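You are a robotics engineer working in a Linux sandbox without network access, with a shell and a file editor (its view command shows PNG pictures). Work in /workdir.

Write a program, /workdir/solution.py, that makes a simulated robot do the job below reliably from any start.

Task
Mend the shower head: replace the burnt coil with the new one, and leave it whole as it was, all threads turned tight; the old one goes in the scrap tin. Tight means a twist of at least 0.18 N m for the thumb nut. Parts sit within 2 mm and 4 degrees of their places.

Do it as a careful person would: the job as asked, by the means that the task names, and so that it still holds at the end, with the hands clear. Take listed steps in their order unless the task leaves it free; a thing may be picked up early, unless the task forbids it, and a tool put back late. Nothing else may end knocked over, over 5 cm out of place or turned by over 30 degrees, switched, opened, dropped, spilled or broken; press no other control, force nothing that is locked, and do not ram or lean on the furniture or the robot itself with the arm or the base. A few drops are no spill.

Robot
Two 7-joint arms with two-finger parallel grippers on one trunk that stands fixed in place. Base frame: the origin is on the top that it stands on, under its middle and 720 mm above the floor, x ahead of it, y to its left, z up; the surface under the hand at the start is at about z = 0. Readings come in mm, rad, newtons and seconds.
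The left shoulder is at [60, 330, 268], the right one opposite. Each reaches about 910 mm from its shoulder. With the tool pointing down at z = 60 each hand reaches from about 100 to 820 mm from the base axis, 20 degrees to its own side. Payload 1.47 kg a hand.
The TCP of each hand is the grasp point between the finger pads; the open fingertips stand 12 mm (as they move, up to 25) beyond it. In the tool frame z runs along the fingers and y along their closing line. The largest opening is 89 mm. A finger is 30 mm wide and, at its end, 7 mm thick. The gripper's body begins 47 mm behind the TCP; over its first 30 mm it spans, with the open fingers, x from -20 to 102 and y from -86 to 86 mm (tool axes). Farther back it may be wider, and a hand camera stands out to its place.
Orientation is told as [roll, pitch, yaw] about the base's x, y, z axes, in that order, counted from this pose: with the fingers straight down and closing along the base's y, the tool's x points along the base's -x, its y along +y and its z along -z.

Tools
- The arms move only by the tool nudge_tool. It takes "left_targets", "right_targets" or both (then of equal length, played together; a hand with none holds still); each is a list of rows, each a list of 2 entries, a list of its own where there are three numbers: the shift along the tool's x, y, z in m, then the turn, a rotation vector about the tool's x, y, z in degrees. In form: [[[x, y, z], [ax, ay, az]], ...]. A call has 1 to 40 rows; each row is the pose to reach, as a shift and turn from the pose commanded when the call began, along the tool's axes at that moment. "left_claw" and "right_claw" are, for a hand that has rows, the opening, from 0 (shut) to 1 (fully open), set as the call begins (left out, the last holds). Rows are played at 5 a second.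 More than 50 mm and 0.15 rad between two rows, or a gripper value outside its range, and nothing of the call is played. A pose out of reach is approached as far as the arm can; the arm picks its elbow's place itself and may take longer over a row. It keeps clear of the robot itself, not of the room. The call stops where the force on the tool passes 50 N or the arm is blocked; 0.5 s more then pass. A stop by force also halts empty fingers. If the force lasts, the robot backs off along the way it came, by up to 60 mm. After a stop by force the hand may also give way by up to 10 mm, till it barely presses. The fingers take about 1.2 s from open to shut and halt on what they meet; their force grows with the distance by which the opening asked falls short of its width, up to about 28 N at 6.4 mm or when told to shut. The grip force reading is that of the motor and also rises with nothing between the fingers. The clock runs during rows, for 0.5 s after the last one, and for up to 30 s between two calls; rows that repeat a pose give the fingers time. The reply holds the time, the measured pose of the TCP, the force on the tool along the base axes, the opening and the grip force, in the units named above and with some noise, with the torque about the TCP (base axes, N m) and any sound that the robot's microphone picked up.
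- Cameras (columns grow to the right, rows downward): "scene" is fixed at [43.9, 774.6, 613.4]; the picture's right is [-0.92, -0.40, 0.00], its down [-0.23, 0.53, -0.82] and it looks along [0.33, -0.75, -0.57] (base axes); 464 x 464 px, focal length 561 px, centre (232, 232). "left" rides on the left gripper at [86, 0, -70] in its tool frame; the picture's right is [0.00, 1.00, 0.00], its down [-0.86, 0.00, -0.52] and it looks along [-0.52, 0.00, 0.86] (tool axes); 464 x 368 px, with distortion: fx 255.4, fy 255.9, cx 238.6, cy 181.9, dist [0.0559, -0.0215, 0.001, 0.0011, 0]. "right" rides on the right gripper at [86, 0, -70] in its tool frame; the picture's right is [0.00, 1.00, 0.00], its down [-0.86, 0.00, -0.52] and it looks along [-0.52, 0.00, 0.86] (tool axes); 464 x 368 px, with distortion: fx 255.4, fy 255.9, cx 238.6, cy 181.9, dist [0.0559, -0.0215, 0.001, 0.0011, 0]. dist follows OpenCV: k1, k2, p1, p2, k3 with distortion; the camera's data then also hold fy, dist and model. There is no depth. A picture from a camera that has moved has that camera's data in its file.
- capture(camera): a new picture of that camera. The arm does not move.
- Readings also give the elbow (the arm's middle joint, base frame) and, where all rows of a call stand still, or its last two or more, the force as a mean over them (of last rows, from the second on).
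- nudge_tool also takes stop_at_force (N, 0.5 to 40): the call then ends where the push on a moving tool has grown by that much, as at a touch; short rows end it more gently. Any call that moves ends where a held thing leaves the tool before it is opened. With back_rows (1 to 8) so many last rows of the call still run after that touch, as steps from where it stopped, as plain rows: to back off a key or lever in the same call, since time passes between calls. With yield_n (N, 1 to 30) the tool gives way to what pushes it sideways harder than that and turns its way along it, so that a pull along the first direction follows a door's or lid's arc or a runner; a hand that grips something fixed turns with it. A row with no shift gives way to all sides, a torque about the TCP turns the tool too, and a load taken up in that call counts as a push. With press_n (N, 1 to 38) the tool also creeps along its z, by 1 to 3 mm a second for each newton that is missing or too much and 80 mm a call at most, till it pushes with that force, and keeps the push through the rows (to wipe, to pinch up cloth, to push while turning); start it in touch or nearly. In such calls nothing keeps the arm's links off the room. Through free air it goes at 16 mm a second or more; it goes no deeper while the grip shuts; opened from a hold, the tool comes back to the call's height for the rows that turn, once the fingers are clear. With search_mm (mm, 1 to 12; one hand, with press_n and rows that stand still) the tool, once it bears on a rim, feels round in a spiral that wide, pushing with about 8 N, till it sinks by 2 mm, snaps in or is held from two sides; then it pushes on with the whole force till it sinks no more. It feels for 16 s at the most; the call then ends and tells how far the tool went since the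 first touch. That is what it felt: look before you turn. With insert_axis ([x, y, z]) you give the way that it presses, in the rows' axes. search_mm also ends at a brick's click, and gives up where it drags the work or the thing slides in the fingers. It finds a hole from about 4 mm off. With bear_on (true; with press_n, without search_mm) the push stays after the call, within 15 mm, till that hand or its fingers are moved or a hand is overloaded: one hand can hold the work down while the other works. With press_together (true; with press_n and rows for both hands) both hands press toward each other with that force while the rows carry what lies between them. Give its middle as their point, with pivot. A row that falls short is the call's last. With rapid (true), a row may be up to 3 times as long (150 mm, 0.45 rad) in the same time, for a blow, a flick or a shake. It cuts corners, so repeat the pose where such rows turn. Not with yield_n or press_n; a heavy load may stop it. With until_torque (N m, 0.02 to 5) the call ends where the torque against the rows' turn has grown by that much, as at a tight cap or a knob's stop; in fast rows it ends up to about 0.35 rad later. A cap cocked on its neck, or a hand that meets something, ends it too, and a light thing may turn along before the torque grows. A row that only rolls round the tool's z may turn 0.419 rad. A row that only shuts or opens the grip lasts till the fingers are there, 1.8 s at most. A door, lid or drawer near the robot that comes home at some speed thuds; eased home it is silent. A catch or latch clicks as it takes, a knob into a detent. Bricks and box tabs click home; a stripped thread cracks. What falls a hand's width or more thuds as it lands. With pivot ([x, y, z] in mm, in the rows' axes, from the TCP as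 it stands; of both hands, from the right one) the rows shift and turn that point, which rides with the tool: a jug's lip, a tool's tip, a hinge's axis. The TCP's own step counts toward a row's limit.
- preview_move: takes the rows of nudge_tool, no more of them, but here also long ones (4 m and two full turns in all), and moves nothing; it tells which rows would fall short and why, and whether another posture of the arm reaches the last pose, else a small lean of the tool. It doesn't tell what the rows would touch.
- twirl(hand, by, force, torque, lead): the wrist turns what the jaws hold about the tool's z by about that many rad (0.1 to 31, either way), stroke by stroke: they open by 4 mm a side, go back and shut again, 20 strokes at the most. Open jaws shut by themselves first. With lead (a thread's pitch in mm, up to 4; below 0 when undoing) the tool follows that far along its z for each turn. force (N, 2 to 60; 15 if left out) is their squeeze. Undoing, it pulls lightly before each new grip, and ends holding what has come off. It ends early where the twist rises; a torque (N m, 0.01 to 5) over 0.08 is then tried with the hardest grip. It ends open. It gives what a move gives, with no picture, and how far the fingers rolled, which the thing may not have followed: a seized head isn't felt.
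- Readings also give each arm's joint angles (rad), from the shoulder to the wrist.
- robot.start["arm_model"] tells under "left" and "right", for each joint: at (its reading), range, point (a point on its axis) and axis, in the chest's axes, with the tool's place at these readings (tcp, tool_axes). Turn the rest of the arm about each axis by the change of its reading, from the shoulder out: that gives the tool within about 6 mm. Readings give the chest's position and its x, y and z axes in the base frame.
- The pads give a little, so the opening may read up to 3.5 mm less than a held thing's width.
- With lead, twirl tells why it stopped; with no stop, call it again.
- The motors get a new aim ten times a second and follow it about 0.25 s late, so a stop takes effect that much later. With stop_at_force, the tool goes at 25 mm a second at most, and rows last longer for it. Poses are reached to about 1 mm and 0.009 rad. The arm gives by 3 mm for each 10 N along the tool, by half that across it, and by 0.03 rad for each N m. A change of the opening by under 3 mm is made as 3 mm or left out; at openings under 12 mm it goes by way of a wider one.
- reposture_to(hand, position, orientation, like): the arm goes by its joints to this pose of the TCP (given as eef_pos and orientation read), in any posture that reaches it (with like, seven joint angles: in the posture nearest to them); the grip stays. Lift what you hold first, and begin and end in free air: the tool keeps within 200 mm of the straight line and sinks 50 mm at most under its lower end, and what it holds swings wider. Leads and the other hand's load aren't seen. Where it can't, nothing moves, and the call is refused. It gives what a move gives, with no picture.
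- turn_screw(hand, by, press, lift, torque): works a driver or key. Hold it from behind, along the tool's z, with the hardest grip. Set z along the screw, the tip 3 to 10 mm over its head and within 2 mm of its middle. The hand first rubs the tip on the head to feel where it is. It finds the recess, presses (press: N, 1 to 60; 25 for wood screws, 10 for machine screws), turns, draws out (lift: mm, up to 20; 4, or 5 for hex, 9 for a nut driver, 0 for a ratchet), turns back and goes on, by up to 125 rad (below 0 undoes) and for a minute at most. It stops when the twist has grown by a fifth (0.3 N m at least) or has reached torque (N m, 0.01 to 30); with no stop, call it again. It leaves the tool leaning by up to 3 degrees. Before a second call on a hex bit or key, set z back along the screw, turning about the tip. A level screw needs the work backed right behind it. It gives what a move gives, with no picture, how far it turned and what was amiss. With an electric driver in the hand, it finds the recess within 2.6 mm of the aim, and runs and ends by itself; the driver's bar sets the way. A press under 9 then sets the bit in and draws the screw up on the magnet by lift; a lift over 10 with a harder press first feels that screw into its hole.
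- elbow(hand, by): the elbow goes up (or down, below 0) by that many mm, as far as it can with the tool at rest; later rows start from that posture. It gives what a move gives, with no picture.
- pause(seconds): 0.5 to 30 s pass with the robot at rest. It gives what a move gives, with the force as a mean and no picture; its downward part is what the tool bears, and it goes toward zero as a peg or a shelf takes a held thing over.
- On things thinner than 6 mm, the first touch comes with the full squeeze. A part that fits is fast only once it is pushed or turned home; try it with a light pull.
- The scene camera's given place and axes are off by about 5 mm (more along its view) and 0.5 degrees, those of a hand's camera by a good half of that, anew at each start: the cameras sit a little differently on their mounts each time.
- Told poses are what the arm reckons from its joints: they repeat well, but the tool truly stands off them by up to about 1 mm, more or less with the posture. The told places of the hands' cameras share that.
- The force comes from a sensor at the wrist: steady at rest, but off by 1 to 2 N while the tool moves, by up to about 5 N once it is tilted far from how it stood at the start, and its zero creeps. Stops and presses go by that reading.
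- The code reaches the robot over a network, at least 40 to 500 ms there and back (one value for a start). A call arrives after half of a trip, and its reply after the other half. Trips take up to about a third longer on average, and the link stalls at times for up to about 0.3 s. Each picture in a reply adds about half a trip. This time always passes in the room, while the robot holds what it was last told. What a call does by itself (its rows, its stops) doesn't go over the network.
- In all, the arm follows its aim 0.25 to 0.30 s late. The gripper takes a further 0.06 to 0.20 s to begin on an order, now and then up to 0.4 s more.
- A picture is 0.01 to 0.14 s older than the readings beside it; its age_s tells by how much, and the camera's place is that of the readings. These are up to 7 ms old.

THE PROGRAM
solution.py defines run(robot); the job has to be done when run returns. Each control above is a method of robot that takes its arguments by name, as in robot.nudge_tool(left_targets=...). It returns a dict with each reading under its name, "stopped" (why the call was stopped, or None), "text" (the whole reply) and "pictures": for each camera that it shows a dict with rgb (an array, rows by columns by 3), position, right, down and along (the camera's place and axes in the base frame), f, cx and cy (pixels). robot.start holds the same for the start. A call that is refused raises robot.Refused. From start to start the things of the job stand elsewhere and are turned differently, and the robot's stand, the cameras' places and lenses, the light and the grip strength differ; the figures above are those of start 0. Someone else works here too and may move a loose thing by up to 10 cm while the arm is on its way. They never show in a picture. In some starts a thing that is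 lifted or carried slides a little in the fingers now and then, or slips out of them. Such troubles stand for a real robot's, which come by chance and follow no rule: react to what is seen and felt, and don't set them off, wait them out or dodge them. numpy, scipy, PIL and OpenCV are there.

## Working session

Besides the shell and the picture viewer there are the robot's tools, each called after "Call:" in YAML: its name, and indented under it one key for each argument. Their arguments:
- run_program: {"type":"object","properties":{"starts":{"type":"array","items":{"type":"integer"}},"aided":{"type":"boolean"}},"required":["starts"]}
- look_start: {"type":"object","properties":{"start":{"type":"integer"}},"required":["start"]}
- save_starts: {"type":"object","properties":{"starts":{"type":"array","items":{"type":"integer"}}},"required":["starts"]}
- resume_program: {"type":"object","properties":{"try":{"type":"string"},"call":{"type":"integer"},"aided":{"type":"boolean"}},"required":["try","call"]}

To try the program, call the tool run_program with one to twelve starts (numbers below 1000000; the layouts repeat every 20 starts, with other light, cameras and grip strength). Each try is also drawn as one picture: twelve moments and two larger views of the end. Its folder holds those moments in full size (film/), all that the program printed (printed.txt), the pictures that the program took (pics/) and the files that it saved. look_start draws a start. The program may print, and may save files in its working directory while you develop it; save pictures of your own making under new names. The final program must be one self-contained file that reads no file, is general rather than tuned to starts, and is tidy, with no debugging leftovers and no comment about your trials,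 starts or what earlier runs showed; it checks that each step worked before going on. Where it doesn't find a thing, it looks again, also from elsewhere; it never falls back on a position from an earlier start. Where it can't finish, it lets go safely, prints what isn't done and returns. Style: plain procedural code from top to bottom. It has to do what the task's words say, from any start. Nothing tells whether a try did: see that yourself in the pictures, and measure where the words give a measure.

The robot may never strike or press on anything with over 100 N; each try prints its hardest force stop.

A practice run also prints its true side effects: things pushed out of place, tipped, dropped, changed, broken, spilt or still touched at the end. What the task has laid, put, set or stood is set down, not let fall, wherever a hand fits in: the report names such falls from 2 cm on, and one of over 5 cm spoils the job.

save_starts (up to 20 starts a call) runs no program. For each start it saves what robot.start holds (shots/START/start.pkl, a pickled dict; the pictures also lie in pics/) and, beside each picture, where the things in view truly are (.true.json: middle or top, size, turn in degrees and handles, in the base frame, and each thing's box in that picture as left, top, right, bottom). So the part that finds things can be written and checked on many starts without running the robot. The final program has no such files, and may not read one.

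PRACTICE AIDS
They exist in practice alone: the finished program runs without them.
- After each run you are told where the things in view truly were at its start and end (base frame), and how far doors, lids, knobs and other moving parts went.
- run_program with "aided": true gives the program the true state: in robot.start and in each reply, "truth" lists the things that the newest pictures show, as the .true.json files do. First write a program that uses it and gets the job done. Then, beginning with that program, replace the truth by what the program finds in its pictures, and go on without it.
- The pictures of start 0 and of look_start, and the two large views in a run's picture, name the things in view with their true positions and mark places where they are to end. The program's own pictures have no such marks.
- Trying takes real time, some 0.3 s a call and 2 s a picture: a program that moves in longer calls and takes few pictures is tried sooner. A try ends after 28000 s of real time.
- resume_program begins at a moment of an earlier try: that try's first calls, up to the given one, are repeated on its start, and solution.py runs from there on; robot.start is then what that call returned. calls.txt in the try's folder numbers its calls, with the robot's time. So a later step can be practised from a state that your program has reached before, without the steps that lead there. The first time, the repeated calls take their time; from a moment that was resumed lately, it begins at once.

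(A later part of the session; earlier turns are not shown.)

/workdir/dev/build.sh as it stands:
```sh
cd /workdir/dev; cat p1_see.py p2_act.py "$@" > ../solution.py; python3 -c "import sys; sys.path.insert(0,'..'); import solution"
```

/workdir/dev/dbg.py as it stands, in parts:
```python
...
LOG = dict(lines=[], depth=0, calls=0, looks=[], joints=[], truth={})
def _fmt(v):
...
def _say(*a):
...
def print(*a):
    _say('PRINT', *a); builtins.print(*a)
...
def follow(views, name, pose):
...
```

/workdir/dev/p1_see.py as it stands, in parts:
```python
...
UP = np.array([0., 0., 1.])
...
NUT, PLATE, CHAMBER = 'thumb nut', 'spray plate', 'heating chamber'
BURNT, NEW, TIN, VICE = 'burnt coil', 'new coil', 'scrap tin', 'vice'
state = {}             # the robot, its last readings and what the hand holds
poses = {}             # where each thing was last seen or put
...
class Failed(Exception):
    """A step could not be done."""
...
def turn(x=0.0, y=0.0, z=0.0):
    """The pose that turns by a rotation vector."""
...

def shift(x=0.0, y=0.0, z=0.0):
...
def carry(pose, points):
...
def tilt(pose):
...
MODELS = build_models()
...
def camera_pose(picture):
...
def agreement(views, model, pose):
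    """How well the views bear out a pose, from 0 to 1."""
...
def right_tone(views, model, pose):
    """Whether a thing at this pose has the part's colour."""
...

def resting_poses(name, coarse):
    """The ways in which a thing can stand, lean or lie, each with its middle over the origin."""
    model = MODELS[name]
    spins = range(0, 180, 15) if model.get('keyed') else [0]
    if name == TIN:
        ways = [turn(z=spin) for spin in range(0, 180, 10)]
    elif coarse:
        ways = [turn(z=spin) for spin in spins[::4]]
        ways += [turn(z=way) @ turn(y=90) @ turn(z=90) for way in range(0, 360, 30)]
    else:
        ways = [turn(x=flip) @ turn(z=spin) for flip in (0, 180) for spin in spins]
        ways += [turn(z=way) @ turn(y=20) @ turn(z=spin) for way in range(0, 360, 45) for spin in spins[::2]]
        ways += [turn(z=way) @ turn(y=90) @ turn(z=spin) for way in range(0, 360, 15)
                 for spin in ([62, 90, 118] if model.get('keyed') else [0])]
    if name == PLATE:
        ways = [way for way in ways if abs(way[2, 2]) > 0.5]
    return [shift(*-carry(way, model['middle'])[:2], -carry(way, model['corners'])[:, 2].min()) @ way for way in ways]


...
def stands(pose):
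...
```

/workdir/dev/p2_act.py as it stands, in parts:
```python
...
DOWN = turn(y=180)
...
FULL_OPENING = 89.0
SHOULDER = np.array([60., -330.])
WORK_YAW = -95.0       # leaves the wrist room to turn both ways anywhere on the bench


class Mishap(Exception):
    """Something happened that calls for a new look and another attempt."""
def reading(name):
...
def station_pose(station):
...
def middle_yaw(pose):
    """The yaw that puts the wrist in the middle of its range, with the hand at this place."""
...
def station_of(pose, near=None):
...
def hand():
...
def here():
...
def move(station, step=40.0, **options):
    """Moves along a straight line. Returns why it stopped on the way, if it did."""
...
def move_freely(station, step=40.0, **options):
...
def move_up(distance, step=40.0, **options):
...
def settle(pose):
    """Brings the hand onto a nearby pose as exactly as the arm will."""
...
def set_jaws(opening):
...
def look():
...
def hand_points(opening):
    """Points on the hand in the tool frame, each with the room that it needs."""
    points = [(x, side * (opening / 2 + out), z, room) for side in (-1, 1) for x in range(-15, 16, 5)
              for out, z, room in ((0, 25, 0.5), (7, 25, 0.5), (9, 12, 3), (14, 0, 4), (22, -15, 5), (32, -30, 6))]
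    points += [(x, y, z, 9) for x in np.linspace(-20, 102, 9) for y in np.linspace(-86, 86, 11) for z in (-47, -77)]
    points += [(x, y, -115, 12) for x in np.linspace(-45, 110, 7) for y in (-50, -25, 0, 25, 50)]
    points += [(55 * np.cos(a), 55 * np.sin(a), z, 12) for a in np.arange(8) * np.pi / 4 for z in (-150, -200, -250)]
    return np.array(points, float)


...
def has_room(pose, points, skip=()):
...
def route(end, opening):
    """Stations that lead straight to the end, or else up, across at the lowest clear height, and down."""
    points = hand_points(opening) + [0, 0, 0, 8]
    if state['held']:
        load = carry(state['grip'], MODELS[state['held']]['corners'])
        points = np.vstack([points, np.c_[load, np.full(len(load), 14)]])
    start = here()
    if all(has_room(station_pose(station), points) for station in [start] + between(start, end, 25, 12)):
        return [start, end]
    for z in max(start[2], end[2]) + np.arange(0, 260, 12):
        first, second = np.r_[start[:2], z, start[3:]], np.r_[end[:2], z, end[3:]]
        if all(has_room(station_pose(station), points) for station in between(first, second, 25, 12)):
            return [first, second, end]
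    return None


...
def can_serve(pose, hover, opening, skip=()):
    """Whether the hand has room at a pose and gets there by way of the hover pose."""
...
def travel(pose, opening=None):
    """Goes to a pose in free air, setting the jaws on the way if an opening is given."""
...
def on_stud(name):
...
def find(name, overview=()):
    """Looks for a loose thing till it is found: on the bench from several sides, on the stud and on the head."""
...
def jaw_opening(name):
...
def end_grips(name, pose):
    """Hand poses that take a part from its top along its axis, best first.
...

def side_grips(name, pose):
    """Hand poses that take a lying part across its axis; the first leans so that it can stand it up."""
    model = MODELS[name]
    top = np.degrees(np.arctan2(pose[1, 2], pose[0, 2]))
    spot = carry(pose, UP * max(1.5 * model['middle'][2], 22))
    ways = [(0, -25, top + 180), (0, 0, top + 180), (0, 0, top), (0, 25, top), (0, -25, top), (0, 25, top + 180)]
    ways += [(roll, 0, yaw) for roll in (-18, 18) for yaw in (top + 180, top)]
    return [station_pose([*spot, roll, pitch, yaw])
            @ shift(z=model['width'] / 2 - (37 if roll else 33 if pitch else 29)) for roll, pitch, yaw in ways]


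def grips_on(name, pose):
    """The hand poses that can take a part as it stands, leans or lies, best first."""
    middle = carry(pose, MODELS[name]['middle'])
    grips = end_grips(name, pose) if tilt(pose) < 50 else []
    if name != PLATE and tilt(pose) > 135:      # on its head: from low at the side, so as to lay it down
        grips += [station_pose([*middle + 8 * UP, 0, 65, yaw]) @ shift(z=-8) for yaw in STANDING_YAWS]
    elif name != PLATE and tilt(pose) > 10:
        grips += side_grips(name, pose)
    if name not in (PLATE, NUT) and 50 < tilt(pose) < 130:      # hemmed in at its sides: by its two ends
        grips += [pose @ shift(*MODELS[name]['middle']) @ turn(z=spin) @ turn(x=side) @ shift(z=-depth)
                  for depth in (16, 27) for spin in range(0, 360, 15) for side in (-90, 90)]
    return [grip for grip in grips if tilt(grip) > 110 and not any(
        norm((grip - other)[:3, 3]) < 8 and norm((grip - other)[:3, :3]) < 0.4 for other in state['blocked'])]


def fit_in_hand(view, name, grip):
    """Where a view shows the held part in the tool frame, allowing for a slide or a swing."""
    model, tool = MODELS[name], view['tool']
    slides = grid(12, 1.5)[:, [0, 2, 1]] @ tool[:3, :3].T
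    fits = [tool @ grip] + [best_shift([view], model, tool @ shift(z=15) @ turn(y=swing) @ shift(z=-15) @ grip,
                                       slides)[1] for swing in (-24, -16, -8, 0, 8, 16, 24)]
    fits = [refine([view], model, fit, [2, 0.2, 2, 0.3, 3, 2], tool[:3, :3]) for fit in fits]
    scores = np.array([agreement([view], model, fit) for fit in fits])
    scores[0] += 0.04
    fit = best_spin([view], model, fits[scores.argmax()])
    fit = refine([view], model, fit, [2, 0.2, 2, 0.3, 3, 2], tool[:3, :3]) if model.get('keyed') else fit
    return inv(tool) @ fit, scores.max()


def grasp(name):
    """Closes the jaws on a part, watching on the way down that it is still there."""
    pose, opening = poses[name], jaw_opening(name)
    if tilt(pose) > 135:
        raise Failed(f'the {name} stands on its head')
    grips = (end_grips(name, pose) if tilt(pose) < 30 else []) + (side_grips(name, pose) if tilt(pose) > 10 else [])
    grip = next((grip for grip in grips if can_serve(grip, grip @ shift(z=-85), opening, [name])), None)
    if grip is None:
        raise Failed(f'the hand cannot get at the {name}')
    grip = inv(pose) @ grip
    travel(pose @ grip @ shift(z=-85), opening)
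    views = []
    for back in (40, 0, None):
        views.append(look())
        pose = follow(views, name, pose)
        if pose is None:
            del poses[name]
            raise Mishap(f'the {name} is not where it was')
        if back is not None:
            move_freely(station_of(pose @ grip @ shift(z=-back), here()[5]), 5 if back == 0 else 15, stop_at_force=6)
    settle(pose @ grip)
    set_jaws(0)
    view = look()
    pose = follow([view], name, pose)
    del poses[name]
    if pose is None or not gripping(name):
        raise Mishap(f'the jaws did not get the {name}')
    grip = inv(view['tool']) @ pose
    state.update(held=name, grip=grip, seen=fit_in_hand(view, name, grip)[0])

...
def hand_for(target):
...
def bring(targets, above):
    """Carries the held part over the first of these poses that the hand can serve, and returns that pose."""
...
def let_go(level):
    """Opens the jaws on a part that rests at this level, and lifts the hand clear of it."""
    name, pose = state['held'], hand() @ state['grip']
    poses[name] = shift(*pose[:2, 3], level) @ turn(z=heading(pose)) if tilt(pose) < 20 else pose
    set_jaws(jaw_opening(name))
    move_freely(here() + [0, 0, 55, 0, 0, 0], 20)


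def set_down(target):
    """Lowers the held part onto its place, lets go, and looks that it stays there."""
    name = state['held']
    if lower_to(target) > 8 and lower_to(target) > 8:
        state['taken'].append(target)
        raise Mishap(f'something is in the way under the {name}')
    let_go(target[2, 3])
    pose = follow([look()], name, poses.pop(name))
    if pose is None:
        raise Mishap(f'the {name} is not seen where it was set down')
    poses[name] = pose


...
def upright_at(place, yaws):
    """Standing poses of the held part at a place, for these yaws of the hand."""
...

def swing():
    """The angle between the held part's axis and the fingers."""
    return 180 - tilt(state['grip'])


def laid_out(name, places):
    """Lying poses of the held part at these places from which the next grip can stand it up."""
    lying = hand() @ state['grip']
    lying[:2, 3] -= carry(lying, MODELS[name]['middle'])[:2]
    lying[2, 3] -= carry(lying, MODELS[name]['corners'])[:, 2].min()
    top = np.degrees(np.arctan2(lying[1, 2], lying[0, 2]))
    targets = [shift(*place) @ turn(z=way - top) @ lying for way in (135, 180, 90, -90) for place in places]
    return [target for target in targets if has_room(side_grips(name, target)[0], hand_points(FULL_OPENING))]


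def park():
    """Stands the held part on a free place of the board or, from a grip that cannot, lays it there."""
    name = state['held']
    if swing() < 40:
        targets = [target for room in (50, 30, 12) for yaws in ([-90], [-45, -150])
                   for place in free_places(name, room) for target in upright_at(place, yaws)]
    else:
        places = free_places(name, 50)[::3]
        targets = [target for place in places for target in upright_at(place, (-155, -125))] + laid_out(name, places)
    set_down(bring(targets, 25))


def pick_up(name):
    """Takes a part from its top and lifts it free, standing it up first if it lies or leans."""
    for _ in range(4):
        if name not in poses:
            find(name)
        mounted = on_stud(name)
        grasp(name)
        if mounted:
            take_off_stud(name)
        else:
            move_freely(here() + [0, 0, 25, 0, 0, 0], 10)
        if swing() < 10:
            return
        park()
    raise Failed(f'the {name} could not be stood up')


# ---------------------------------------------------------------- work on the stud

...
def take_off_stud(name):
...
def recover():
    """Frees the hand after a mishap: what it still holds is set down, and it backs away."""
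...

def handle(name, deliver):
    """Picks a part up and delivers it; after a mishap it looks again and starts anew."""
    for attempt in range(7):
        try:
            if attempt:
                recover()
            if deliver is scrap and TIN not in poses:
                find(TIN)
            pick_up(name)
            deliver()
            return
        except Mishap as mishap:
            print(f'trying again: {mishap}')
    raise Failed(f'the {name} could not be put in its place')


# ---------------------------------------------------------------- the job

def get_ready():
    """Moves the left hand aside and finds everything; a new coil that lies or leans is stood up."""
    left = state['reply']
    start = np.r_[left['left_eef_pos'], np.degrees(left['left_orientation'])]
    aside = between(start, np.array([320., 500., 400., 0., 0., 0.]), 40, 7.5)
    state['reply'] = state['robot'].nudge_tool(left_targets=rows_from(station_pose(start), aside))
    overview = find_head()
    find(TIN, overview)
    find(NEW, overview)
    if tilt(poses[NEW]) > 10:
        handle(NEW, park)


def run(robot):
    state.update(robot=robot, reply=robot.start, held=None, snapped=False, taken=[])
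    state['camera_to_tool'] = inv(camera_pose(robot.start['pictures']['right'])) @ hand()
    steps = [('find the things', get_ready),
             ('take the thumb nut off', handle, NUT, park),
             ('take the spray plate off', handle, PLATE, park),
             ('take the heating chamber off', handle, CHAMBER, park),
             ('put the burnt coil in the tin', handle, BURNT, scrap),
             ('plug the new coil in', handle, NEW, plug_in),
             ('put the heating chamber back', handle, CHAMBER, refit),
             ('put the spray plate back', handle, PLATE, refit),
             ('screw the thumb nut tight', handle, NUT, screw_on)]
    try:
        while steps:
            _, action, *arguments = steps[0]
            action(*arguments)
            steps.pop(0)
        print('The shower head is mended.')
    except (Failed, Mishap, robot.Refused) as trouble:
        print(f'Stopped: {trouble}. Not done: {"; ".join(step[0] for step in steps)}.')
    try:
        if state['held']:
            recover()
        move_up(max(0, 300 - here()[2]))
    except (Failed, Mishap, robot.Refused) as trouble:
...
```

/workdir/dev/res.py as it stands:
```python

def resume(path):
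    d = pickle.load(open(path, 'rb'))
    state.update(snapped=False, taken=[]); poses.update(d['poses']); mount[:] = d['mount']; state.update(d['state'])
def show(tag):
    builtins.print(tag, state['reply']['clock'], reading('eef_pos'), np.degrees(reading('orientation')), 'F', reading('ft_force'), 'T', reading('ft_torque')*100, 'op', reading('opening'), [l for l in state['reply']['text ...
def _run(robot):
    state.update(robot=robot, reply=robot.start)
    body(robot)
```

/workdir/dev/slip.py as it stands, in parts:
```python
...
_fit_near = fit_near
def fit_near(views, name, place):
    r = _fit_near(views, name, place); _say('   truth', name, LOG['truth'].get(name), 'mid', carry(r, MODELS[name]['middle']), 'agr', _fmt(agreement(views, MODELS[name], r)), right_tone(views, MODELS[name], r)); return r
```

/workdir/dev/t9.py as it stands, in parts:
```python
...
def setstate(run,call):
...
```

```bash
cd /workdir/dev && python3 - <<'EOF'
def sub(path, old, new, count=1):
    s = open(path).read()
    assert s.count(old) == count, (path, old, s.count(old))
    open(path, 'w').write(s.replace(old, new))
def swap(path, start, end, new):
    s = open(path).read()
    a = s.index(start); b = s.index(end, a)
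    open(path, 'w').write(s[:a] + new + s[b:])
P = 'p2_act.py'
sub(P, '''WORK_YAW = -95.0       # leaves the wrist room to turn both ways anywhere on the bench
''', '''WORK_YAW = -95.0       # leaves the wrist room to turn both ways anywhere on the bench
LOW_YAWS = (-155, -170, -140)      # for a hand that comes in low from the side
''')
sub(P, '''    points += [(55 * np.cos(a), 55 * np.sin(a), z, 12) for a in np.arange(8) * np.pi / 4 for z in (-150, -200, -250)]
''', '''    points += [(radius * np.cos(a), radius * np.sin(a), z, room) for a in np.arange(8) * np.pi / 4
               for radius, z, room in ((55, -150, 12), (55, -200, 12), (76, -247, 50))]
''')
sub(P, '''"""Points on the hand in the tool frame, each with the room that it needs."""''', '''"""Points on the hand and the wrist in the tool frame, each with the room that it needs."""''')
swap(P, 'def side_grips(name, pose):', 'def fit_in_hand(', '''def side_grips(name, pose):
    """Hand poses that take a part across its axis.

    The first one leans so that it can stand a lying part up, or lay down one that stands on its head.
    """
    model = MODELS[name]
    if tilt(pose) > 135:
        spot, ways = carry(pose, model['middle'] / 2), [(0, 65, yaw) for yaw in LOW_YAWS]
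    else:
        top = np.degrees(np.arctan2(pose[1, 2], pose[0, 2]))
        spot = carry(pose, UP * max(1.5 * model['middle'][2], 22))
        ways = [(0, -25, top + 180), (0, 0, top + 180), (0, 0, top), (0, 25, top), (0, -25, top), (0, 25, top + 180)]
        ways += [(roll, 0, yaw) for roll in (-18, 18) for yaw in (top + 180, top)]
    return [station_pose([*spot, roll, pitch, yaw])
            @ shift(z=model['width'] / 2 - (37 if roll else 33 if pitch else 29)) for roll, pitch, yaw in ways]


def length_grips(name, pose):
    """Hand poses that take a lying part by its two ends, the steepest first."""
    grips = [pose @ shift(*MODELS[name]['middle']) @ turn(z=spin) @ turn(x=side) @ shift(z=-back)
             for back in (16, 27) for spin in range(0, 360, 15) for side in (-90, 90)]
    return sorted((grip for grip in grips if tilt(grip) > 145), key=lambda grip: -tilt(grip) // 15)


def choose_grip(name, pose):
    """The best hand pose for taking a part as it stands, leans or lies."""
    grips = end_grips(name, pose) if tilt(pose) < 50 else []
    grips += side_grips(name, pose) if tilt(pose) > 10 and name != PLATE else []
    grips += length_grips(name, pose) if name not in (PLATE, NUT) else []
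    for grip in grips:
        blocked = any(norm((grip - other)[:3, 3]) < 8 and norm((grip - other)[:3, :3]) < 0.4
                      for other in state['blocked'])
        if not blocked and can_serve(grip, grip @ shift(z=-85), jaw_opening(name), [name]):
            return grip
    raise Failed(f'the hand cannot get at the {name}')


''')
swap(P, 'def grasp(name):', '    settle(pose @ grip)\n', '''def grasp(name):
    """Closes the jaws on a part, watching on the way down that it is still there."""
    pose = poses[name]
    grip = inv(pose) @ choose_grip(name, pose)
    travel(pose @ grip @ shift(z=-85), jaw_opening(name))
    views = []
    for back, step in ((40, 15), (0, 5), (0, None)):
        views.append(look())
        pose = follow(views, name, pose)
        if pose is None:
            del poses[name]
            raise Mishap(f'the {name} is not where it was')
        if step and move(station_of(pose @ grip @ shift(z=-back), here()[5]), step, stop_at_force=6):
            state['blocked'].append(pose @ grip)
            raise Mishap(f'the hand met something on its way to the {name}')
''')
swap(P, 'def laid_out(name, places):', '# ---------------------------------------------------------------- work on the stud', '''def laid_out(name, places):
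    """Lying poses of the held part at these places from which the next grip can stand it up."""
    lying = min((turn(y=pitch) @ DOWN @ state['grip'] for pitch in sorted(range(-30, 31), key=abs)),
                key=lambda pose: round(abs(pose[2, 2]), 1))
    lying[:2, 3] -= carry(lying, MODELS[name]['middle'])[:2]
    lying[2, 3] -= carry(lying, MODELS[name]['corners'])[:, 2].min()
    top = np.degrees(np.arctan2(lying[1, 2], lying[0, 2]))
    targets = [shift(*place) @ turn(z=way - top) @ lying for way in (135, 180, 90, -90) for place in places]
    return [target for target in targets if has_room(side_grips(name, target)[0], hand_points(FULL_OPENING))]


def park():
    """Stands the held part on a free place of the board or, from a grip that cannot, lays it there."""
    name = state['held']
    if swing() < 40:
        targets = [target for room in (50, 30, 12) for yaws in ([-90], [-45, -150])
                   for place in free_places(name, room) for target in upright_at(place, yaws)]
    else:
        places = [place for room in (50, 25) for place in free_places(name, room)[::3]]
        targets = [target for place in places for target in upright_at(place, LOW_YAWS)] + laid_out(name, places)
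    set_down(bring(targets, 25))


def pick_up(name):
    """Takes a part and lifts it free. Returns whether it stood upright, so that it is now held true."""
    if name not in poses:
        find(name)
    upright, mounted = stands(poses[name]), on_stud(name)
    grasp(name)
    if mounted:
        take_off_stud(name)
    else:
        move_freely(here() + [0, 0, 25, 0, 0, 0], 10)
    return upright


''')
swap(P, 'def handle(name, deliver):', '# ---------------------------------------------------------------- the job', '''def handle(name, deliver):
    """Picks a part up and delivers it, standing it up first if need be. After a mishap it starts anew."""
    troubled = False
    for _ in range(12):
        try:
            if troubled:
                recover()
            troubled = False
            if deliver is scrap and TIN not in poses:
                find(TIN)
            if pick_up(name):
                deliver()
                return
            park()
            if deliver is park and stands(poses[name]):
                return
        except Mishap as mishap:
            print(f'trying again: {mishap}')
            troubled = True
    raise Failed(f'the {name} could not be put in its place')


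''')
swap(P, 'def run(robot):', '    steps = [', '''def take_out_burnt_coil():
    try:
        handle(BURNT, scrap)
    except Failed:      # a coil that has slipped into the tin, out of the fingers' reach, may stay there
        if BURNT not in poses or TIN not in poses or np.any(
                np.abs(carry(inv(poses[TIN]) @ poses[BURNT], MODELS[BURNT]['middle'])) > [45, 35, 28]):
            raise


def clear_hand():
    """Lets go safely of what is still held, on a free place or else right below, and lifts the hand."""
    try:
        if state['held']:
            recover()
    except (Failed, Mishap):
        move_up(-here()[2] if state['held'] else 0, 5, stop_at_force=4)
        set_jaws(FULL_OPENING)
    move_up(max(0, 300 - here()[2]))


def run(robot):
    state.update(robot=robot, reply=robot.start, held=None, snapped=False, taken=[], blocked=[])
    state['camera_to_tool'] = inv(camera_pose(robot.start['pictures']['right'])) @ hand()
''')
sub(P, "('put the burnt coil in the tin', handle, BURNT, scrap),", "('put the burnt coil in the tin', take_out_burnt_coil),")
sub(P, '''    try:
        if state['held']:
            recover()
        move_up(max(0, 300 - here()[2]))
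    except (Failed, Mishap, robot.Refused) as trouble:
''', '''    try:
        clear_hand()
    except (Mishap, robot.Refused) as trouble:
''')
sub(P, "    if tilt(poses[NEW]) > 10:\n", "    if not stands(poses[NEW]):\n")
sub('slip.py', "r = _fit_near(views, name, place); _say('   truth', name, LOG['truth'].get(name), 'mid', carry(r, MODELS[name]['middle']), 'agr', _fmt(agreement(views, MODELS[name], r)), right_tone(views, MODELS[name], r)); return r",
    "r = _fit_near(views, name, place, *a); _say('   truth', name, LOG['truth'].get(name), *(() if r is None else ('mid', carry(r, MODELS[name]['middle']), 'agr', _fmt(agreement(views, MODELS[name], r))))); return r")
sub('slip.py', "def fit_near(views, name, place):", "def fit_near(views, name, place, *a):")
sub('res.py', "taken=[])", "taken=[], blocked=[])")
EOF
bash build.sh dbg.py && cat t13.py | head -30
```

```text
from t9 import *
from solution import *
from builtins import print
setstate('022_start51',999)
from scipy.spatial.transform import Rotation
print({k:v[:3,3] for k,v in poses.items()})
mid=np.array([377,148,25.9]); top=-58
pose=shift(*mid)@turn(z=top)@turn(y=90)@turn(z=90)@shift(z=-18); poses[NEW]=pose
pts=hand_points(jaw_opening(NEW))
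for g in side_grips(NEW,pose):
    d=distances(carry(g,pts[:,:3]),[NEW])-pts[:,3]; k=d.argmin()
    print(station_of(g), middle_yaw(g), d.min(), pts[k], carry(g,pts[k,:3]))
```

```bash
cd /workdir/dev && bash build.sh dbg.py && cat > t14.py <<'EOF'
from t9 import *
import time
from builtins import print
for run in ('021_start2','021_start10','022_start42','022_start50'):
    fs=sorted(glob.glob(f'/workdir/runs/{run}/state_*.pkl'),key=lambda f:int(f.split('_')[-1][:-4]))
    setstate(run,int(fs[0].split('_')[-1][:-4])); S.state.update(taken=[],blocked=[])
    name=S.state['held']; t=time.time()
    places=[p for room in (50,25) for p in S.free_places(name,room)[::3]]
    targets=[t for p in places for t in S.upright_at(p,S.LOW_YAWS)]
    lo=S.laid_out(name,places); t1=time.time()-t
    pts=S.hand_points(S.jaw_opening(name))
    ok=[S.station_of(S.hand_for(t)) for t in targets if S.has_room(S.hand_for(t),pts)]
    print(run,name,'swing',round(S.swing()),'vice',S.poses[S.VICE][:2,3],len(places),len(targets),len(ok),len(lo),round(t1,1),round(time.time()-t,1)); print(np.array(ok[:4]))
EOF
python3 t14.py
```

```text
021_start2 new coil swing 89 vice [ 224.23 -160.81] 211 633 0 274 1.1 1.6
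[]
021_start10 new coil swing 90 vice [ 273.84 -210.47] 227 681 0 341 1.2 1.8
[]
022_start42 new coil swing 89 vice [ 224.97 -160.  ] 200 600 0 259 1.1 1.6
[]
022_start50 new coil swing 90 vice [ 275.79 -209.9 ] 228 684 0 322 1.2 1.8
[]
```

```bash
cd /workdir/dev && sed -i "s/int(fs\[0\]/int(fs[1]/" t14.py && python3 t14.py
```

```text
021_start2 new coil swing 64 vice [ 224.23 -160.81] 211 633 60 262 1.1 1.6
[[ 348.18  121.49   42.84   -0.29   63.6  -170.  ]
 [ 336.33  145.56   42.84   -0.29   63.6  -170.  ]
 [ 349.49  154.09   42.84   -0.29   63.6  -155.  ]
 [ 348.4   157.48   42.84   -0.29   63.6  -170.  ]]
021_start10 new coil swing 65 vice [ 273.84 -210.47] 227 681 118 341 1.2 1.9
[[ 395.54  -47.15   43.65    3.51   64.48 -170.  ]
 [ 371.56  -23.13   43.65    3.51   64.48 -170.  ]
 [ 383.59    0.86   43.65    3.51   64.48 -170.  ]
 [ 372.64   21.3    43.65    3.51   64.48 -155.  ]]
022_start42 new coil swing 65 vice [ 224.97 -160.  ] 200 600 21 248 1.1 1.6
[[ 345.3   131.79   42.59   -1.82   64.49 -155.  ]
 [ 373.73 -279.37   42.59   -1.82   64.49 -140.  ]
 [ 356.27   99.6    42.59   -1.82   64.49 -170.  ]
 [ 368.27   99.67   42.59   -1.82   64.49 -170.  ]]
022_start50 new coil swing 64 vice [ 275.79 -209.9 ] 228 684 109 322 1.2 1.7
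[[ 373.28  -22.61   42.49    0.45   64.27 -170.  ]
 [ 350.36   -2.21   42.49    0.45   64.27 -155.  ]
 [ 385.31    1.38   42.49    0.45   64.27 -170.  ]
 [ 373.34   25.39   42.49    0.45   64.27 -170.  ]]
```

```bash
cd /workdir/runs && ls 024_start76 024_start76/film | head -50; sed -n 155,175p 024_start76/log.txt | cut -c1-220; awk '$1>=305' 024_start76/joints.txt
```

```text
024_start76:
calls.txt
film
film.png
joints.txt
log.txt
looks.pkl
pics
printed.txt
solution.py
state_105.pkl
state_114.pkl
state_144.pkl
state_178.pkl
state_202.pkl
state_223.pkl
state_255.pkl
state_282.pkl
state_304.pkl
state_44.pkl
state_81.pkl
state_92.pkl

024_start76/film:
00_0s.png
01_19s.png
02_40s.png
03_61s.png
04_135s.png
05_260s.png
06_297s.png
07_350s.png
08_413s.png
09_489s.png
10_572s.png
11_652s.png
305  631.7   > bring [13] 25
310  638.3    inhand heating chamber mid [-11.4  -0.   11.8] d [-0.1  0.2  0.1] rot [-0.   0.  -0.4] score 0.69 op 53.2 est [355.  168.4  58.3] ([356.0, 168.0, 58.0], 121.0, 1)
314  643.2   bring = <[355.9 167.7   9. ] h56.2 t0.0>
315  643.2    . nudge {'stop_at_force': 4} [352.9, 164.6, 72.4] F [-0.9, 0.6, -0.6] op 53.2 stopped in row 4 (right hand): the arm was blocked (forearm on something outside); the com ['the right forearm leant on somethin
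315  644.7   lower_to <[355.9 167.7   9. ] h56.2 t0.0> = 22.18
316  644.7    . nudge {'stop_at_force': 4} [352.9, 166.1, 73.4] F [-0.9, 0.6, -0.6] op 53.2 stopped in row 3 (right hand): the arm was blocked (forearm on something outside); the com ['the right forearm leant on somethin
316  646.0   lower_to <[355.9 167.7   9. ] h56.2 t0.0> = 23.22
316  646.0  PRINT trying again: something is in the way under the heating chamber
316  646.0  > recover
317  646.0   . nudge {} [352.5, 165.8, 133.5] F [-0.9, 0.6, -0.8] op 53.2  ['the right forearm leant on something, up to 6 N', 'hardest press of base, trunk or arm so far: 36 N']
318  648.4   inhand heating chamber mid [-11.4  -0.   11.8] d [-0.4  0.1  0.4] rot [ 0.   0.2 -0.2] score 0.72 op 53.2 est [356.3 171.1 118.1] ([357.0, 171.0, 118.0], 121.0, 1)
318  648.4   > park
318  648.4    > bring [3] 25
320  648.4     . nudge {} [354.8, 100.3, 140.2] F [-0.6, 0.9, -1.0] op 53.2 stopped in row 4 (right hand): the arm was blocked; the commanded pose is now the measured ['the right forearm leant on something, up to 54 N', 
320  650.9  PRINT trying again: stopped in row 4 (right hand): the arm was blocked; the commanded pose is now the measured one
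320  650.9  > recover
321  650.9   inhand heating chamber mid [-11.4  -0.   11.8] d [-0.3  0.1  0.3] rot [ 0.   0.3 -0.2] score 0.70 op 53.2 est [357.7 105.8 125.4] ([358.0, 106.0, 126.0], 127.0, 2)
321  650.9   > park
321  650.9    > bring [3] 25
321  650.9 PRINT Stopped: the hand cannot bring the heating chamber to its place. Not done: take the heating chamber off; put the burnt coil in the tin; plug the new coil in; put the heating chamber back; put the spray p
321  650.9 > recover
  305   356   183    67    -0   -25   -90    78    58   -27    59    11    89   -33
  307   355   183    87    -1   -25   -90    78    57   -27    57    10    91   -33
  308   354   163    89     1    65  -125    43    43    23   137    13   -65   -17
  309   352   163    74     1    65  -125    43    45    22   136    12   -67   -17
  311   353   163    75     1    65  -125    43    45    22   136    12   -67   -17
  312   352   164    76     1    65  -125    43    45    23   136    12   -66   -17
  313   353   163    75     1    65  -125    43    45    22   136    12   -67   -17
  314   352   163    75     1    65  -125    43    45    22   136    12   -67   -17
  315   353   165    72     1    66  -125    43    46    22   135    12   -67   -17
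  316   353   166    73     1    66  -125    43    46    22   135    12   -68   -17
  317   352   166   134     1    66  -125    42    34    25   140    15   -60   -17
  320   355   100   140     1    67  -119    31    28    23   152    -4   -64   -12
```

View /workdir/runs/024_start76/film/11_652s.png

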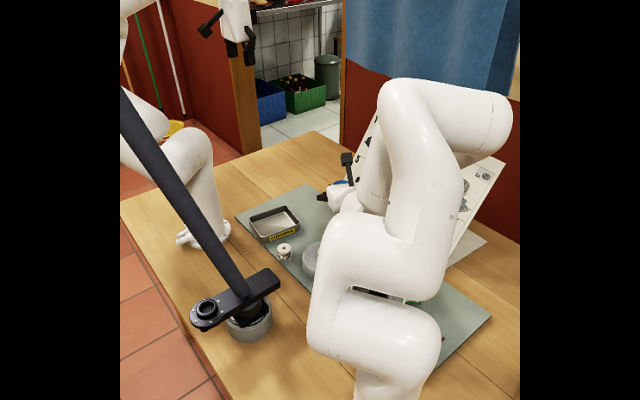

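```bash
cd /workdir/dev && awk '$1>=70 && $1<=95' ../runs/024_start63/joints.txt; ls ../runs/022_start20/state_*.pkl | head -3; cat > e2.py <<'EOF'
def body(robot):
    def J(): return np.round(np.degrees(reading('joint angles'))).astype(int)
    move_freely(np.r_[here()[:2], 260, here()[3:]])
    for x, y in ((340, -250), (380, -100), (313, 35), (250, 100), (350, 140), (350, 220), (200, 200)):
        for via in (0, 1):
            for yaw0, yaw1 in ((-45, -155), (-90, -170)):
                m = middle_yaw(shift(x, y, 0))
                out = []
                s0 = move(np.array([x, y, 200, 0, -25, yaw0])); out.append(J()[4:])
                mid = np.array([x, y, 200, 0, 0, m - 60]); mid2 = np.array([x, y, 200, 0, 65, m - 60])
                s1 = (move(mid) or move(mid2)) if via else None
                s1 = s1 or move(np.array([x, y, 200, 0, 65, yaw1])); out.append(J())
                s2 = (move(mid2) or move(mid)) if via else None
                s2 = s2 or move(np.array([x, y, 200, 0, 0, -95])); out.append(J()[4:])
                builtins.print((x, y), 'via', via, yaw0, yaw1, *out, *[str(s)[:40] for s in (s0, s1, s2) if s])
EOF
bash build.sh dbg.py res.py e2.py; head -40 ../runs/022_start20/calls.txt | tail -12 | cut -c1-120
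```

```text
   72   340   130   378    -0    22    -0    69    34   -37    50    36   118  -133
   75   348   -71   150     0     0   -90    82   -12   -40   141   -10    49   -40
   78   348   -71   150     0     0   -30    91   -14   -48   141   -14    50   -97
   81   316   -93   118     0    25  -142    43   -24    -3   171   -16     8    18
   83   331   -81    77     0    25  -143    22    -9    16   168   -23    -5    25
   85   344   -70    41     0    25  -143   -84    -8   124   165   -17   -15    22
   87   345   -72    41     0    25  -143   -85    -7   124   165   -17   -15    22
   88   345   -70    40     0    25  -143   -86    -8   125   164   -18   -15    23
   89   345   -70    40     0    25  -143   -86    -8   125   165   -18   -15    23
   91   344   -70    65     0    25  -143   -14    -5    58   166    -1    -8     9
   93   344   -70    77     0    25  -143    11    -7    33   166    -2    -5    10
   94   323    -3    77     1    25   -45   142   -38  -102   138   -20    37   -81
   95   321    -2    65     1    25   -45   144   -38  -105   139   -21    36   -81
../runs/022_start20/state_108.pkl
../runs/022_start20/state_119.pkl
../runs/022_start20/state_128.pkl
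29 43.3 s preview_move
30 46.1 s nudge_tool
31 46.4 s capture
32 47.0 s preview_move
33 49.5 s nudge_tool
34 49.9 s capture
35 51.4 s preview_move
36 54.0 s nudge_tool
37 54.4 s capture
38 57.5 s nudge_tool
39 57.8 s capture
40 60.8 s nudge_tool
```

Call:
resume_program:
  try: "022_start20"
  call: 34
  aided: true

```text
start 20: the program crashed; ended at 52 s after 1 calls; force stops 0; side effects: none; picture: runs/025_start20/film.png
truly, at the start (base frame, mm): spray plate middle [225.0, -110.0, 103.0], turned -90.0 degrees; new coil middle [195.0, 52.0, 27.0], turned -32.0 degrees; thumb nut middle [225.0, -110.0, 137.0], turned -90.0 degrees; scrap tin top [230.0, 295.0, 13.0], turned -90.0 degrees; shower head body middle [249.0, -140.0, 74.0], turned -90.0 degrees; shower head leaflet middle [563.0, 109.0, 133.0], turned -89.0 degrees; shower repair board middle [285.0, 60.0, 5.0], turned -90.0 degrees
truly, at the end (base frame, mm): spray plate middle [225.0, -110.0, 103.0], turned -90.0 degrees; new coil middle [195.0, 52.0, 27.0], turned -32.0 degrees; thumb nut middle [225.0, -110.0, 137.0], turned -90.0 degrees; shower repair board middle [285.0, 60.0, 5.0], turned -90.0 degrees; shower head body middle [249.0, -140.0, 74.0], turned -90.0 degrees; scrap tin middle [230.0, 295.0, 23.0], turned -90.0 degrees; shower head leaflet middle [563.0, 109.0, 133.0], turned -89.0 degrees
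END clock 51.6 calls 1
Traceback (most recent call last):
  File "solution.py", line 1295, in run
    try: _run(_Robot(robot))
         ~~~~^^^^^^^^^^^^^^^
  File "solution.py", line 1309, in _run
    body(robot)
    ~~~~^^^^^^^
  File "solution.py", line 1312, in body
    move_freely(np.r_[here()[:2], 260, here()[3:]])
    ~~~~~~~~~~~^^^^^^^^^^^^^^^^^^^^^^^^^^^^^^^^^^^^
  File "solution.py", line 560, in move_freely
    stopped = move(station, step, **options)
  File "solution.py", line 553, in move
    stopped = nudge(rows_from(hand(), stations[:22]), **options)
  File "solution.py", line 541, in nudge
    state['snapped'] |= 'heard: snap' in state['reply']['text']
    ~~~~~^^^^^^^^^^^
KeyError: 'snapped'
```

```bash
cd /workdir/dev && sed -i 's/state.update(robot=robot, reply=robot.start)$/state.update(robot=robot, reply=robot.start, held=None, snapped=False, taken=[], blocked=[])/' res.py && bash build.sh dbg.py res.py e2.py
```

```text
(no output)
```

Call:
resume_program:
  try: "022_start20"
  call: 34
  aided: true

```text
start 20: the program ran to its end; ended at 461 s after 145 calls; force stops 0; side effects: none; picture: runs/026_start20/film.png
truly, at the start (base frame, mm): spray plate middle [225.0, -110.0, 103.0], turned -90.0 degrees; new coil middle [195.0, 52.0, 27.0], turned -32.0 degrees; thumb nut middle [225.0, -110.0, 137.0], turned -90.0 degrees; scrap tin top [230.0, 295.0, 13.0], turned -90.0 degrees; shower head body middle [249.0, -140.0, 74.0], turned -90.0 degrees; shower head leaflet middle [563.0, 109.0, 133.0], turned -89.0 degrees; shower repair board middle [285.0, 60.0, 5.0], turned -90.0 degrees
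truly, at the end (base frame, mm): spray plate middle [225.0, -110.0, 103.0], turned -90.0 degrees; new coil middle [195.0, 52.0, 27.0], turned -32.0 degrees; scrap tin top [230.0, 295.0, 13.0], turned -90.0 degrees; scrap tin middle [230.0, 295.0, 23.0], turned -90.0 degrees; shower repair board middle [285.0, 60.0, 5.0], turned -90.0 degrees; shower head body middle [249.0, -140.0, 74.0], turned -90.0 degrees; shower head leaflet middle [563.0, 109.0, 133.0], turned -89.0 degrees
(340, -250) via 0 -45 -155 [-27  59 -89] [  35 -115  -83  181  -76   66   -7] [-49  89 -23]
(340, -250) via 0 -90 -170 [-48  98 -21] [  51 -115  -66  181  -82   75   21] [-53  94 -19]
(340, -250) via 1 -45 -155 [-66 105 -54] [ 89 -65 -31 181 -90  95 122] [-62 115  -8]
(340, -250) via 1 -90 -170 [-60 124  -4] [ 90 -65 -31 181 -90  95 122] [-62 115  -8]
(380, -100) via 0 -45 -155 [-77 118 -37] [  98  -93  -83  176 -146   74   78] [-61  94  -1]
(380, -100) via 0 -90 -170 [-56 109  -4] [ 112  -62  -61  171 -123   83  112] [-57  89  -4]
(380, -100) via 1 -45 -155 [-69 102 -42] [  83  -49  -52  171 -136   43  114] [-55  86  -5]
(380, -100) via 1 -90 -170 [-50 103  -8] [  89  -39  -40  168 -115   59  125] [-52  82  -8]
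(313, 35) via 0 -45 -155 [-57  95 -34] [ 126  -30  -55  158 -115   63  128] [-46  75   5]
(313, 35) via 0 -90 -170 [  9  85 -43] [171  85 -84 152  65  20  30] [ 32  66 -54]
(313, 35) via 1 -45 -155 [  6  65 -82] [167  46 -83 162  45 -21  28] [ 19  60 -44]
(313, 35) via 1 -90 -170 [ 11  85 -45] [171  74 -85 154  48  11  42] [ 15  59 -41]
(250, 100) via 0 -45 -155 [ -1  72 -66] [ 83  -7   1 147 -96  51 136] [  2  59 -20]
(250, 100) via 0 -90 -170 [  7  89 -30] [ 98   1  -8 138 -80  65 134] [  4  59 -21]
(250, 100) via 1 -45 -155 [ -8  72 -61] [138 -11 -51 147 -99  59 134] [  4  59 -22]
(250, 100) via 1 -90 -170 [ 12  90 -34] [175  73 -89 144  21  23  67] [  6  59 -24]
(350, 140) via 0 -45 -155 [  5  73 -78] [120  31 -40 129  78 -38 -21] [ 31  70 -47]
(350, 140) via 0 -90 -170 [ 22 100 -46] [113  12 -40 127 -85  48 131] [ 11  64 -34]
(350, 140) via 1 -45 -155 [-12  74 -67] [ 120    7  -53  133 -106   36  137] [  6  64 -31]
(350, 140) via 1 -90 -170 [  0  96 -32] [132  19 -62 128 -80  41 130] [  8  63 -32]
(350, 220) via 0 -45 -155 [-11  86 -66] [ 93  18 -23 118 -99  37 131] [-10  70 -17]
(350, 220) via 0 -90 -170 [-18 111 -22] [ 81  22  -3 110 -84  56 126] [-14  71 -15]
(350, 220) via 1 -45 -155 [-37  92 -54] [  81   17   -9  118 -100   41  130] [-15  71 -14]
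(350, 220) via 1 -90 -170 [-23 112 -21] [ 83  22  -6 110 -83  56 126] [-15  71 -14]
(200, 200) via 0 -45 -155 [-31  89 -37] [ 59  33  31  81 -31  89 -37] [-31  89 -37] the arm fell short the arm fell short the arm fell short
(200, 200) via 0 -90 -170 [-19 103  -5] [ 76  19  23 116 -78  77 132] [-8 63 -4]
(200, 200) via 1 -45 -155 [-21  84 -27] [ 83  10  10 127 -88  59 131] [-7 63 -5]
(200, 200) via 1 -90 -170 [-16 103  -6] [ 88  18  10 116 -76  73 131] [-6 63 -6]
END clock 461.1 calls 145
```

```bash
cd /workdir/dev && cat > e2.py <<'EOF'
def body(robot):
    def J(): return np.round(np.degrees(reading('joint angles'))).astype(int)
    move_freely(np.r_[here()[:2], 260, here()[3:]])
    for x, y in ((313, 35), (250, 100), (350, 140), (350, 220), (200, 200), (380, -100), (340, -250)):
        for yaw0, phi in ((-45, 60), (-90, 45), (-20, 75)):
            m = middle_yaw(shift(x, y, 0))
            out = []
            s0 = move(np.array([x, y, 170, 0, -25, yaw0])); out.append(J()[4:])
            s1 = move(np.array([x, y, 170, 0, 48, m - phi])); out += [J(), reading('elbow')]
            s2 = move(np.array([x, y, 170, 0, 0, -95])); out.append(J())
            builtins.print((x, y), yaw0, phi, *out, *[str(s)[:40] for s in (s0, s1, s2) if s])
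EOF
bash build.sh dbg.py res.py e2.py
```

```text
(no output)
```

Call:
resume_program:
  try: "022_start20"
  call: 34
  aided: true

```text
start 20: the program ran to its end; ended at 304 s after 73 calls; force stops 0; side effects: none; picture: runs/027_start20/film.png
truly, at the start (base frame, mm): spray plate middle [225.0, -110.0, 103.0], turned -90.0 degrees; new coil middle [195.0, 52.0, 27.0], turned -32.0 degrees; thumb nut middle [225.0, -110.0, 137.0], turned -90.0 degrees; scrap tin top [230.0, 295.0, 13.0], turned -90.0 degrees; shower head body middle [249.0, -140.0, 74.0], turned -90.0 degrees; shower head leaflet middle [563.0, 109.0, 133.0], turned -89.0 degrees; shower repair board middle [285.0, 60.0, 5.0], turned -90.0 degrees
truly, at the end (base frame, mm): spray plate middle [225.0, -110.0, 103.0], turned -90.0 degrees; new coil middle [195.0, 52.0, 27.0], turned -32.0 degrees; thumb nut middle [225.0, -110.0, 137.0], turned -90.0 degrees; scrap tin top [230.0, 295.0, 13.0], turned -90.0 degrees; shower head body middle [249.0, -140.0, 74.0], turned -90.0 degrees; yellow t-shirt middle [285.0, -482.0, 38.0], its own corners (two of the hem, then the upper outer ends) [[287.0, -555.0, 1.0], [277.0, -494.0, 1.0], [371.0, -427.0, 1.0], [205.0, -536.0, 1.0]], the middle of its top edge [287.0, -402.0, 12.0], 18% lying open; shower repair board middle [285.0, 60.0, 5.0], turned -90.0 degrees; shower head leaflet middle [563.0, 109.0, 133.0], turned -89.0 degrees; scrap tin middle [230.0, 295.0, 23.0], turned -90.0 degrees
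(313, 35) -45 60 [-30  67 -53] [-15 -52  87 145  10  28  72] [-148.  -220.1  451. ] [ 23  -1  32 128   0  53 -30]
(313, 35) -90 45 [-20  83 -17] [ -9 -42  79 154  -6  11  71] [-118.1 -247.9  491.9] [ 39  -1  16 128   1  53 -30]
(313, 35) -20 75 [-32  53 -74] [-23 -35  93 134 -19  45 104] [ -75.9 -214.9  507.1] [ 36  -1  19 128   0  53 -30]
(250, 100) -45 60 [-29  74 -44] [  9   6  76 134 -69  58 125] [  94.9 -272.9  558. ] [ 40   4  27 123  -2  54 -17]
(250, 100) -90 45 [-17  88 -10] [ 16  -9  60 143 -71  32 116] [  25.9 -292.   561. ] [ 50   4  17 122  -1  54 -18]
(250, 100) -20 75 [-32  60 -65] [ 40  12  48 125 -62  72 132] [ 109.1 -237.   547. ] [ 42   4  24 122  -2  54 -18]
(350, 140) -45 60 [-34  77 -52] [ 64  14   9 119 -66  54 119] [ 106.  -215.   538.8] [ 39  20  23 102  -9  59 -21]
(350, 140) -90 45 [-21  95 -19] [ 61   9   7 126 -76  40 115] [ 102.  -241.   548.9] [ 41  20  19 103  -7  59 -22]
(350, 140) -20 75 [-39  63 -71] [ 69  22   8 108 -57  68 123] [ 111.2 -181.   521. ] [ 38  20  23 103  -9  59 -21]
(350, 220) -45 60 [-35  87 -53] [ 84  26 -10 103 -57  51 111] [  89.1 -157.   509. ] [ 46  34  21  82 -13  67 -16]
(350, 220) -90 45 [-21 110 -22] [ 80  21 -10 112 -68  36 107] [  96.9 -183.   523.9] [ 45  34  23  81 -14  67 -15]
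(350, 220) -20 75 [-43  72 -69] [ 83  33  -8  91 -49  66 115] [  91. -129.  485.] [ 45  35  23  81 -14  67 -15]
(200, 200) -45 60 [-31  85 -36] [ 74  14  17 119 -67  56 119] [  79.  -209.   539.2] [ 52  19  26 104  -9  59  -3] the arm fell short
(200, 200) -90 45 [-18  98  -4] [ 72   9  13 127 -77  41 115] [  78.  -236.1  550. ] [ 53  20  25 103  -9  59  -4]
(200, 200) -20 75 [-26  76 -39] [ 81  21  12 109 -58  69 124] [  71.9 -177.1  523.3] [ 53  20  25 103 -10  59  -3]
(380, -100) -45 60 [-28  54 -71] [-21 -51  79 154   6  30  76] [-130. -203.  459.] [ 33 -10   3 138   0  52 -50]
(380, -100) -90 45 [-18  73 -36] [-13 -45  68 163  -7  14  73] [-117.2 -238.9  489. ] [ 50 -10 -14 138  -3  53 -47]
(380, -100) -20 75 [-39  44 -87] [-24 -29  79 143 -26  48 110] [ -41.  -230.   528.8] [ 50 -11 -14 138  -3  52 -47]
(340, -250) -45 60 [-41  58 -77] [  1 -49  49 169 -19  43  98] [-138.  -295.   488.1] [ 62 -43 -43 154 -31  64 -42]
(340, -250) -90 45 [-34  75 -36] [ 20 -51  25 177 -41  39  99] [-133.7 -379.   488.1] [ 80 -58 -55 152 -46  76 -29]
(340, -250) -20 75 [-71  84 -85] [ 40 -22   8 157 -46  70 133] [   6.9 -363.9  559.1] [ 79 -59 -56 152 -47  76 -29]
END clock 303.5 calls 73
```

```bash
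cd /workdir/dev && cat > ed.py <<'EOF'
def sub(path, old, new, count=1):
    s = open(path).read()
    assert s.count(old) == count, (path, old, s.count(old))
    open(path, 'w').write(s.replace(old, new))
def swap(path, start, end, new):
    s = open(path).read()
    a = s.index(start); b = s.index(end, a)
    open(path, 'w').write(s[:a] + new + s[b:])
P1, P = 'p1_see.py', 'p2_act.py'
EOF
python3 - <<'EOF'
from ed import *
sub(P1, '''def resting_poses(name, coarse):
''', '''def resting(name, pose):
    """A thing's pose moved so that it rests on the ground with its middle over the origin."""
    model = MODELS[name]
    return shift(*-carry(pose, model['middle'])[:2], -carry(pose, model['corners'])[:, 2].min()) @ pose


def resting_poses(name, coarse):
''')
sub(P1, '''"""The ways in which a thing can stand, lean or lie, each with its middle over the origin."""''', '''"""The ways in which a thing can stand, lean or lie."""''')
sub(P1, '''    if name == PLATE:
        ways = [way for way in ways if abs(way[2, 2]) > 0.5]
    return [shift(*-carry(way, model['middle'])[:2], -carry(way, model['corners'])[:, 2].min()) @ way for way in ways]
''', '''    return [resting(name, way) for way in ways if name != PLATE or abs(way[2, 2]) > 0.5]
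''')
sub(P, '''LOW_YAWS = (-155, -170, -140)      # for a hand that comes in low from the side
''', '')
sub(P, '(76, -247, 50)', '(76, -247, 60)')
sub(P, '''def side_grips(name, pose):
''', '''def leaning_ways(pose):
    """Roll, pitch and yaw of a hand that leans as far over as it can at this place, with the wrist well up."""
    return [(0, 48, middle_yaw(pose) - aside) for aside in (75, 60, 90)]


def side_grips(name, pose):
''')
sub(P, "[(0, 65, yaw) for yaw in LOW_YAWS]", "leaning_ways(pose)")
sub(P, "if tilt(pose) < 20 else pose", "if tilt(pose) < 25 else pose")
sub(P, "    let_go(target[2, 3])\n    pose = follow", "    let_go(carry(target, MODELS[name]['corners'])[:, 2].min())\n    pose = follow")
swap(P, 'def swing():', 'def pick_up(name):', '''def tipped_up(name, places):
    """Poses at these places from which the held part rocks onto its foot when it is let go."""
    targets = [shift(*place) @ resting(name, station_pose([0, 0, 0, *way]) @ state['grip'])
               for place in places for way in leaning_ways(shift(*place))]
    return [target for target in targets if tilt(target) < 23]


def laid_out(name, places):
    """Lying poses of the held part at these places from which the next grip can stand it up."""
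    lying = resting(name, min((turn(y=pitch) @ DOWN @ state['grip'] for pitch in sorted(range(-25, 26), key=abs)),
                              key=lambda pose: round(abs(pose[2, 2]), 1)))
    top = np.degrees(np.arctan2(lying[1, 2], lying[0, 2]))
    targets = [shift(*place) @ turn(z=way - top) @ lying for way in (135, 180, 90, -90) for place in places]
    return [target for target in targets if has_room(side_grips(name, target)[0], hand_points(FULL_OPENING))]


def park():
    """Stands the held part on a free place of the board or, from a grip that cannot, lays it there."""
    name = state['held']
    if tilt(state['grip']) > 150:
        targets = [target for room in (50, 30, 12) for yaws in ([-90], [-45, -150])
                   for place in free_places(name, room) for target in upright_at(place, yaws)]
    else:
        places = [place for room in (50, 25) for place in free_places(name, room)[::3]]
        targets = tipped_up(name, places) + laid_out(name, places)
    set_down(bring(targets, 25))


''')
sub('t14.py', "targets=[t for p in places for t in S.upright_at(p,S.LOW_YAWS)]", "targets=S.tipped_up(name,places)")
sub('t14.py', "round(S.swing())", "round(180-S.tilt(S.state['grip']))")
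EOF
bash build.sh dbg.py && python3 t14.py
```

```text
021_start2 new coil swing 64 vice [ 224.23 -160.81] 211 633 275 262 1.2 1.8
[[ 352.04  -41.52   49.73    0.     48.   -196.43]
 [ 354.46  -37.6    49.73    0.     48.   -226.43]
 [ 305.79    9.63   49.73    0.     48.   -217.11]
 [ 317.92    9.71   49.73    0.     48.   -218.4 ]]
021_start10 new coil swing 65 vice [ 273.84 -210.47] 227 681 414 341 1.3 2.0
[[ 392.04 -109.95   49.54    0.     48.   -237.75]
 [ 306.37  -39.66   49.54    0.     48.   -221.66]
 [ 403.99  -98.01   49.54   -0.     48.   -237.23]
 [ 330.62  -39.36   49.54    0.     48.   -224.24]]
022_start42 new coil swing 65 vice [ 224.97 -160.  ] 200 600 242 248 1.0 1.6
[[ 353.5   -45.95   50.15    0.     48.   -227.35]
 [ 350.38  -38.42   50.15    0.     48.   -196.13]
 [ 353.27  -34.09   50.15    0.     48.   -226.13]
 [ 303.87   12.47   50.15    0.     48.   -216.82]]
022_start50 new coil swing 64 vice [ 275.79 -209.9 ] 228 684 416 322 1.3 2.0
[[ 394.58 -108.24   48.08    0.     48.   -237.83]
 [ 308.59  -37.81   48.08    0.     48.   -221.82]
 [ 406.52  -96.3    48.08    0.     48.   -237.32]
 [ 332.89  -37.53   48.08   -0.     48.   -224.39]]
```

```bash
cd /workdir/dev && bash build.sh dbg.py && grep -c "INJECT" ../solution.py
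```

```text
0
```

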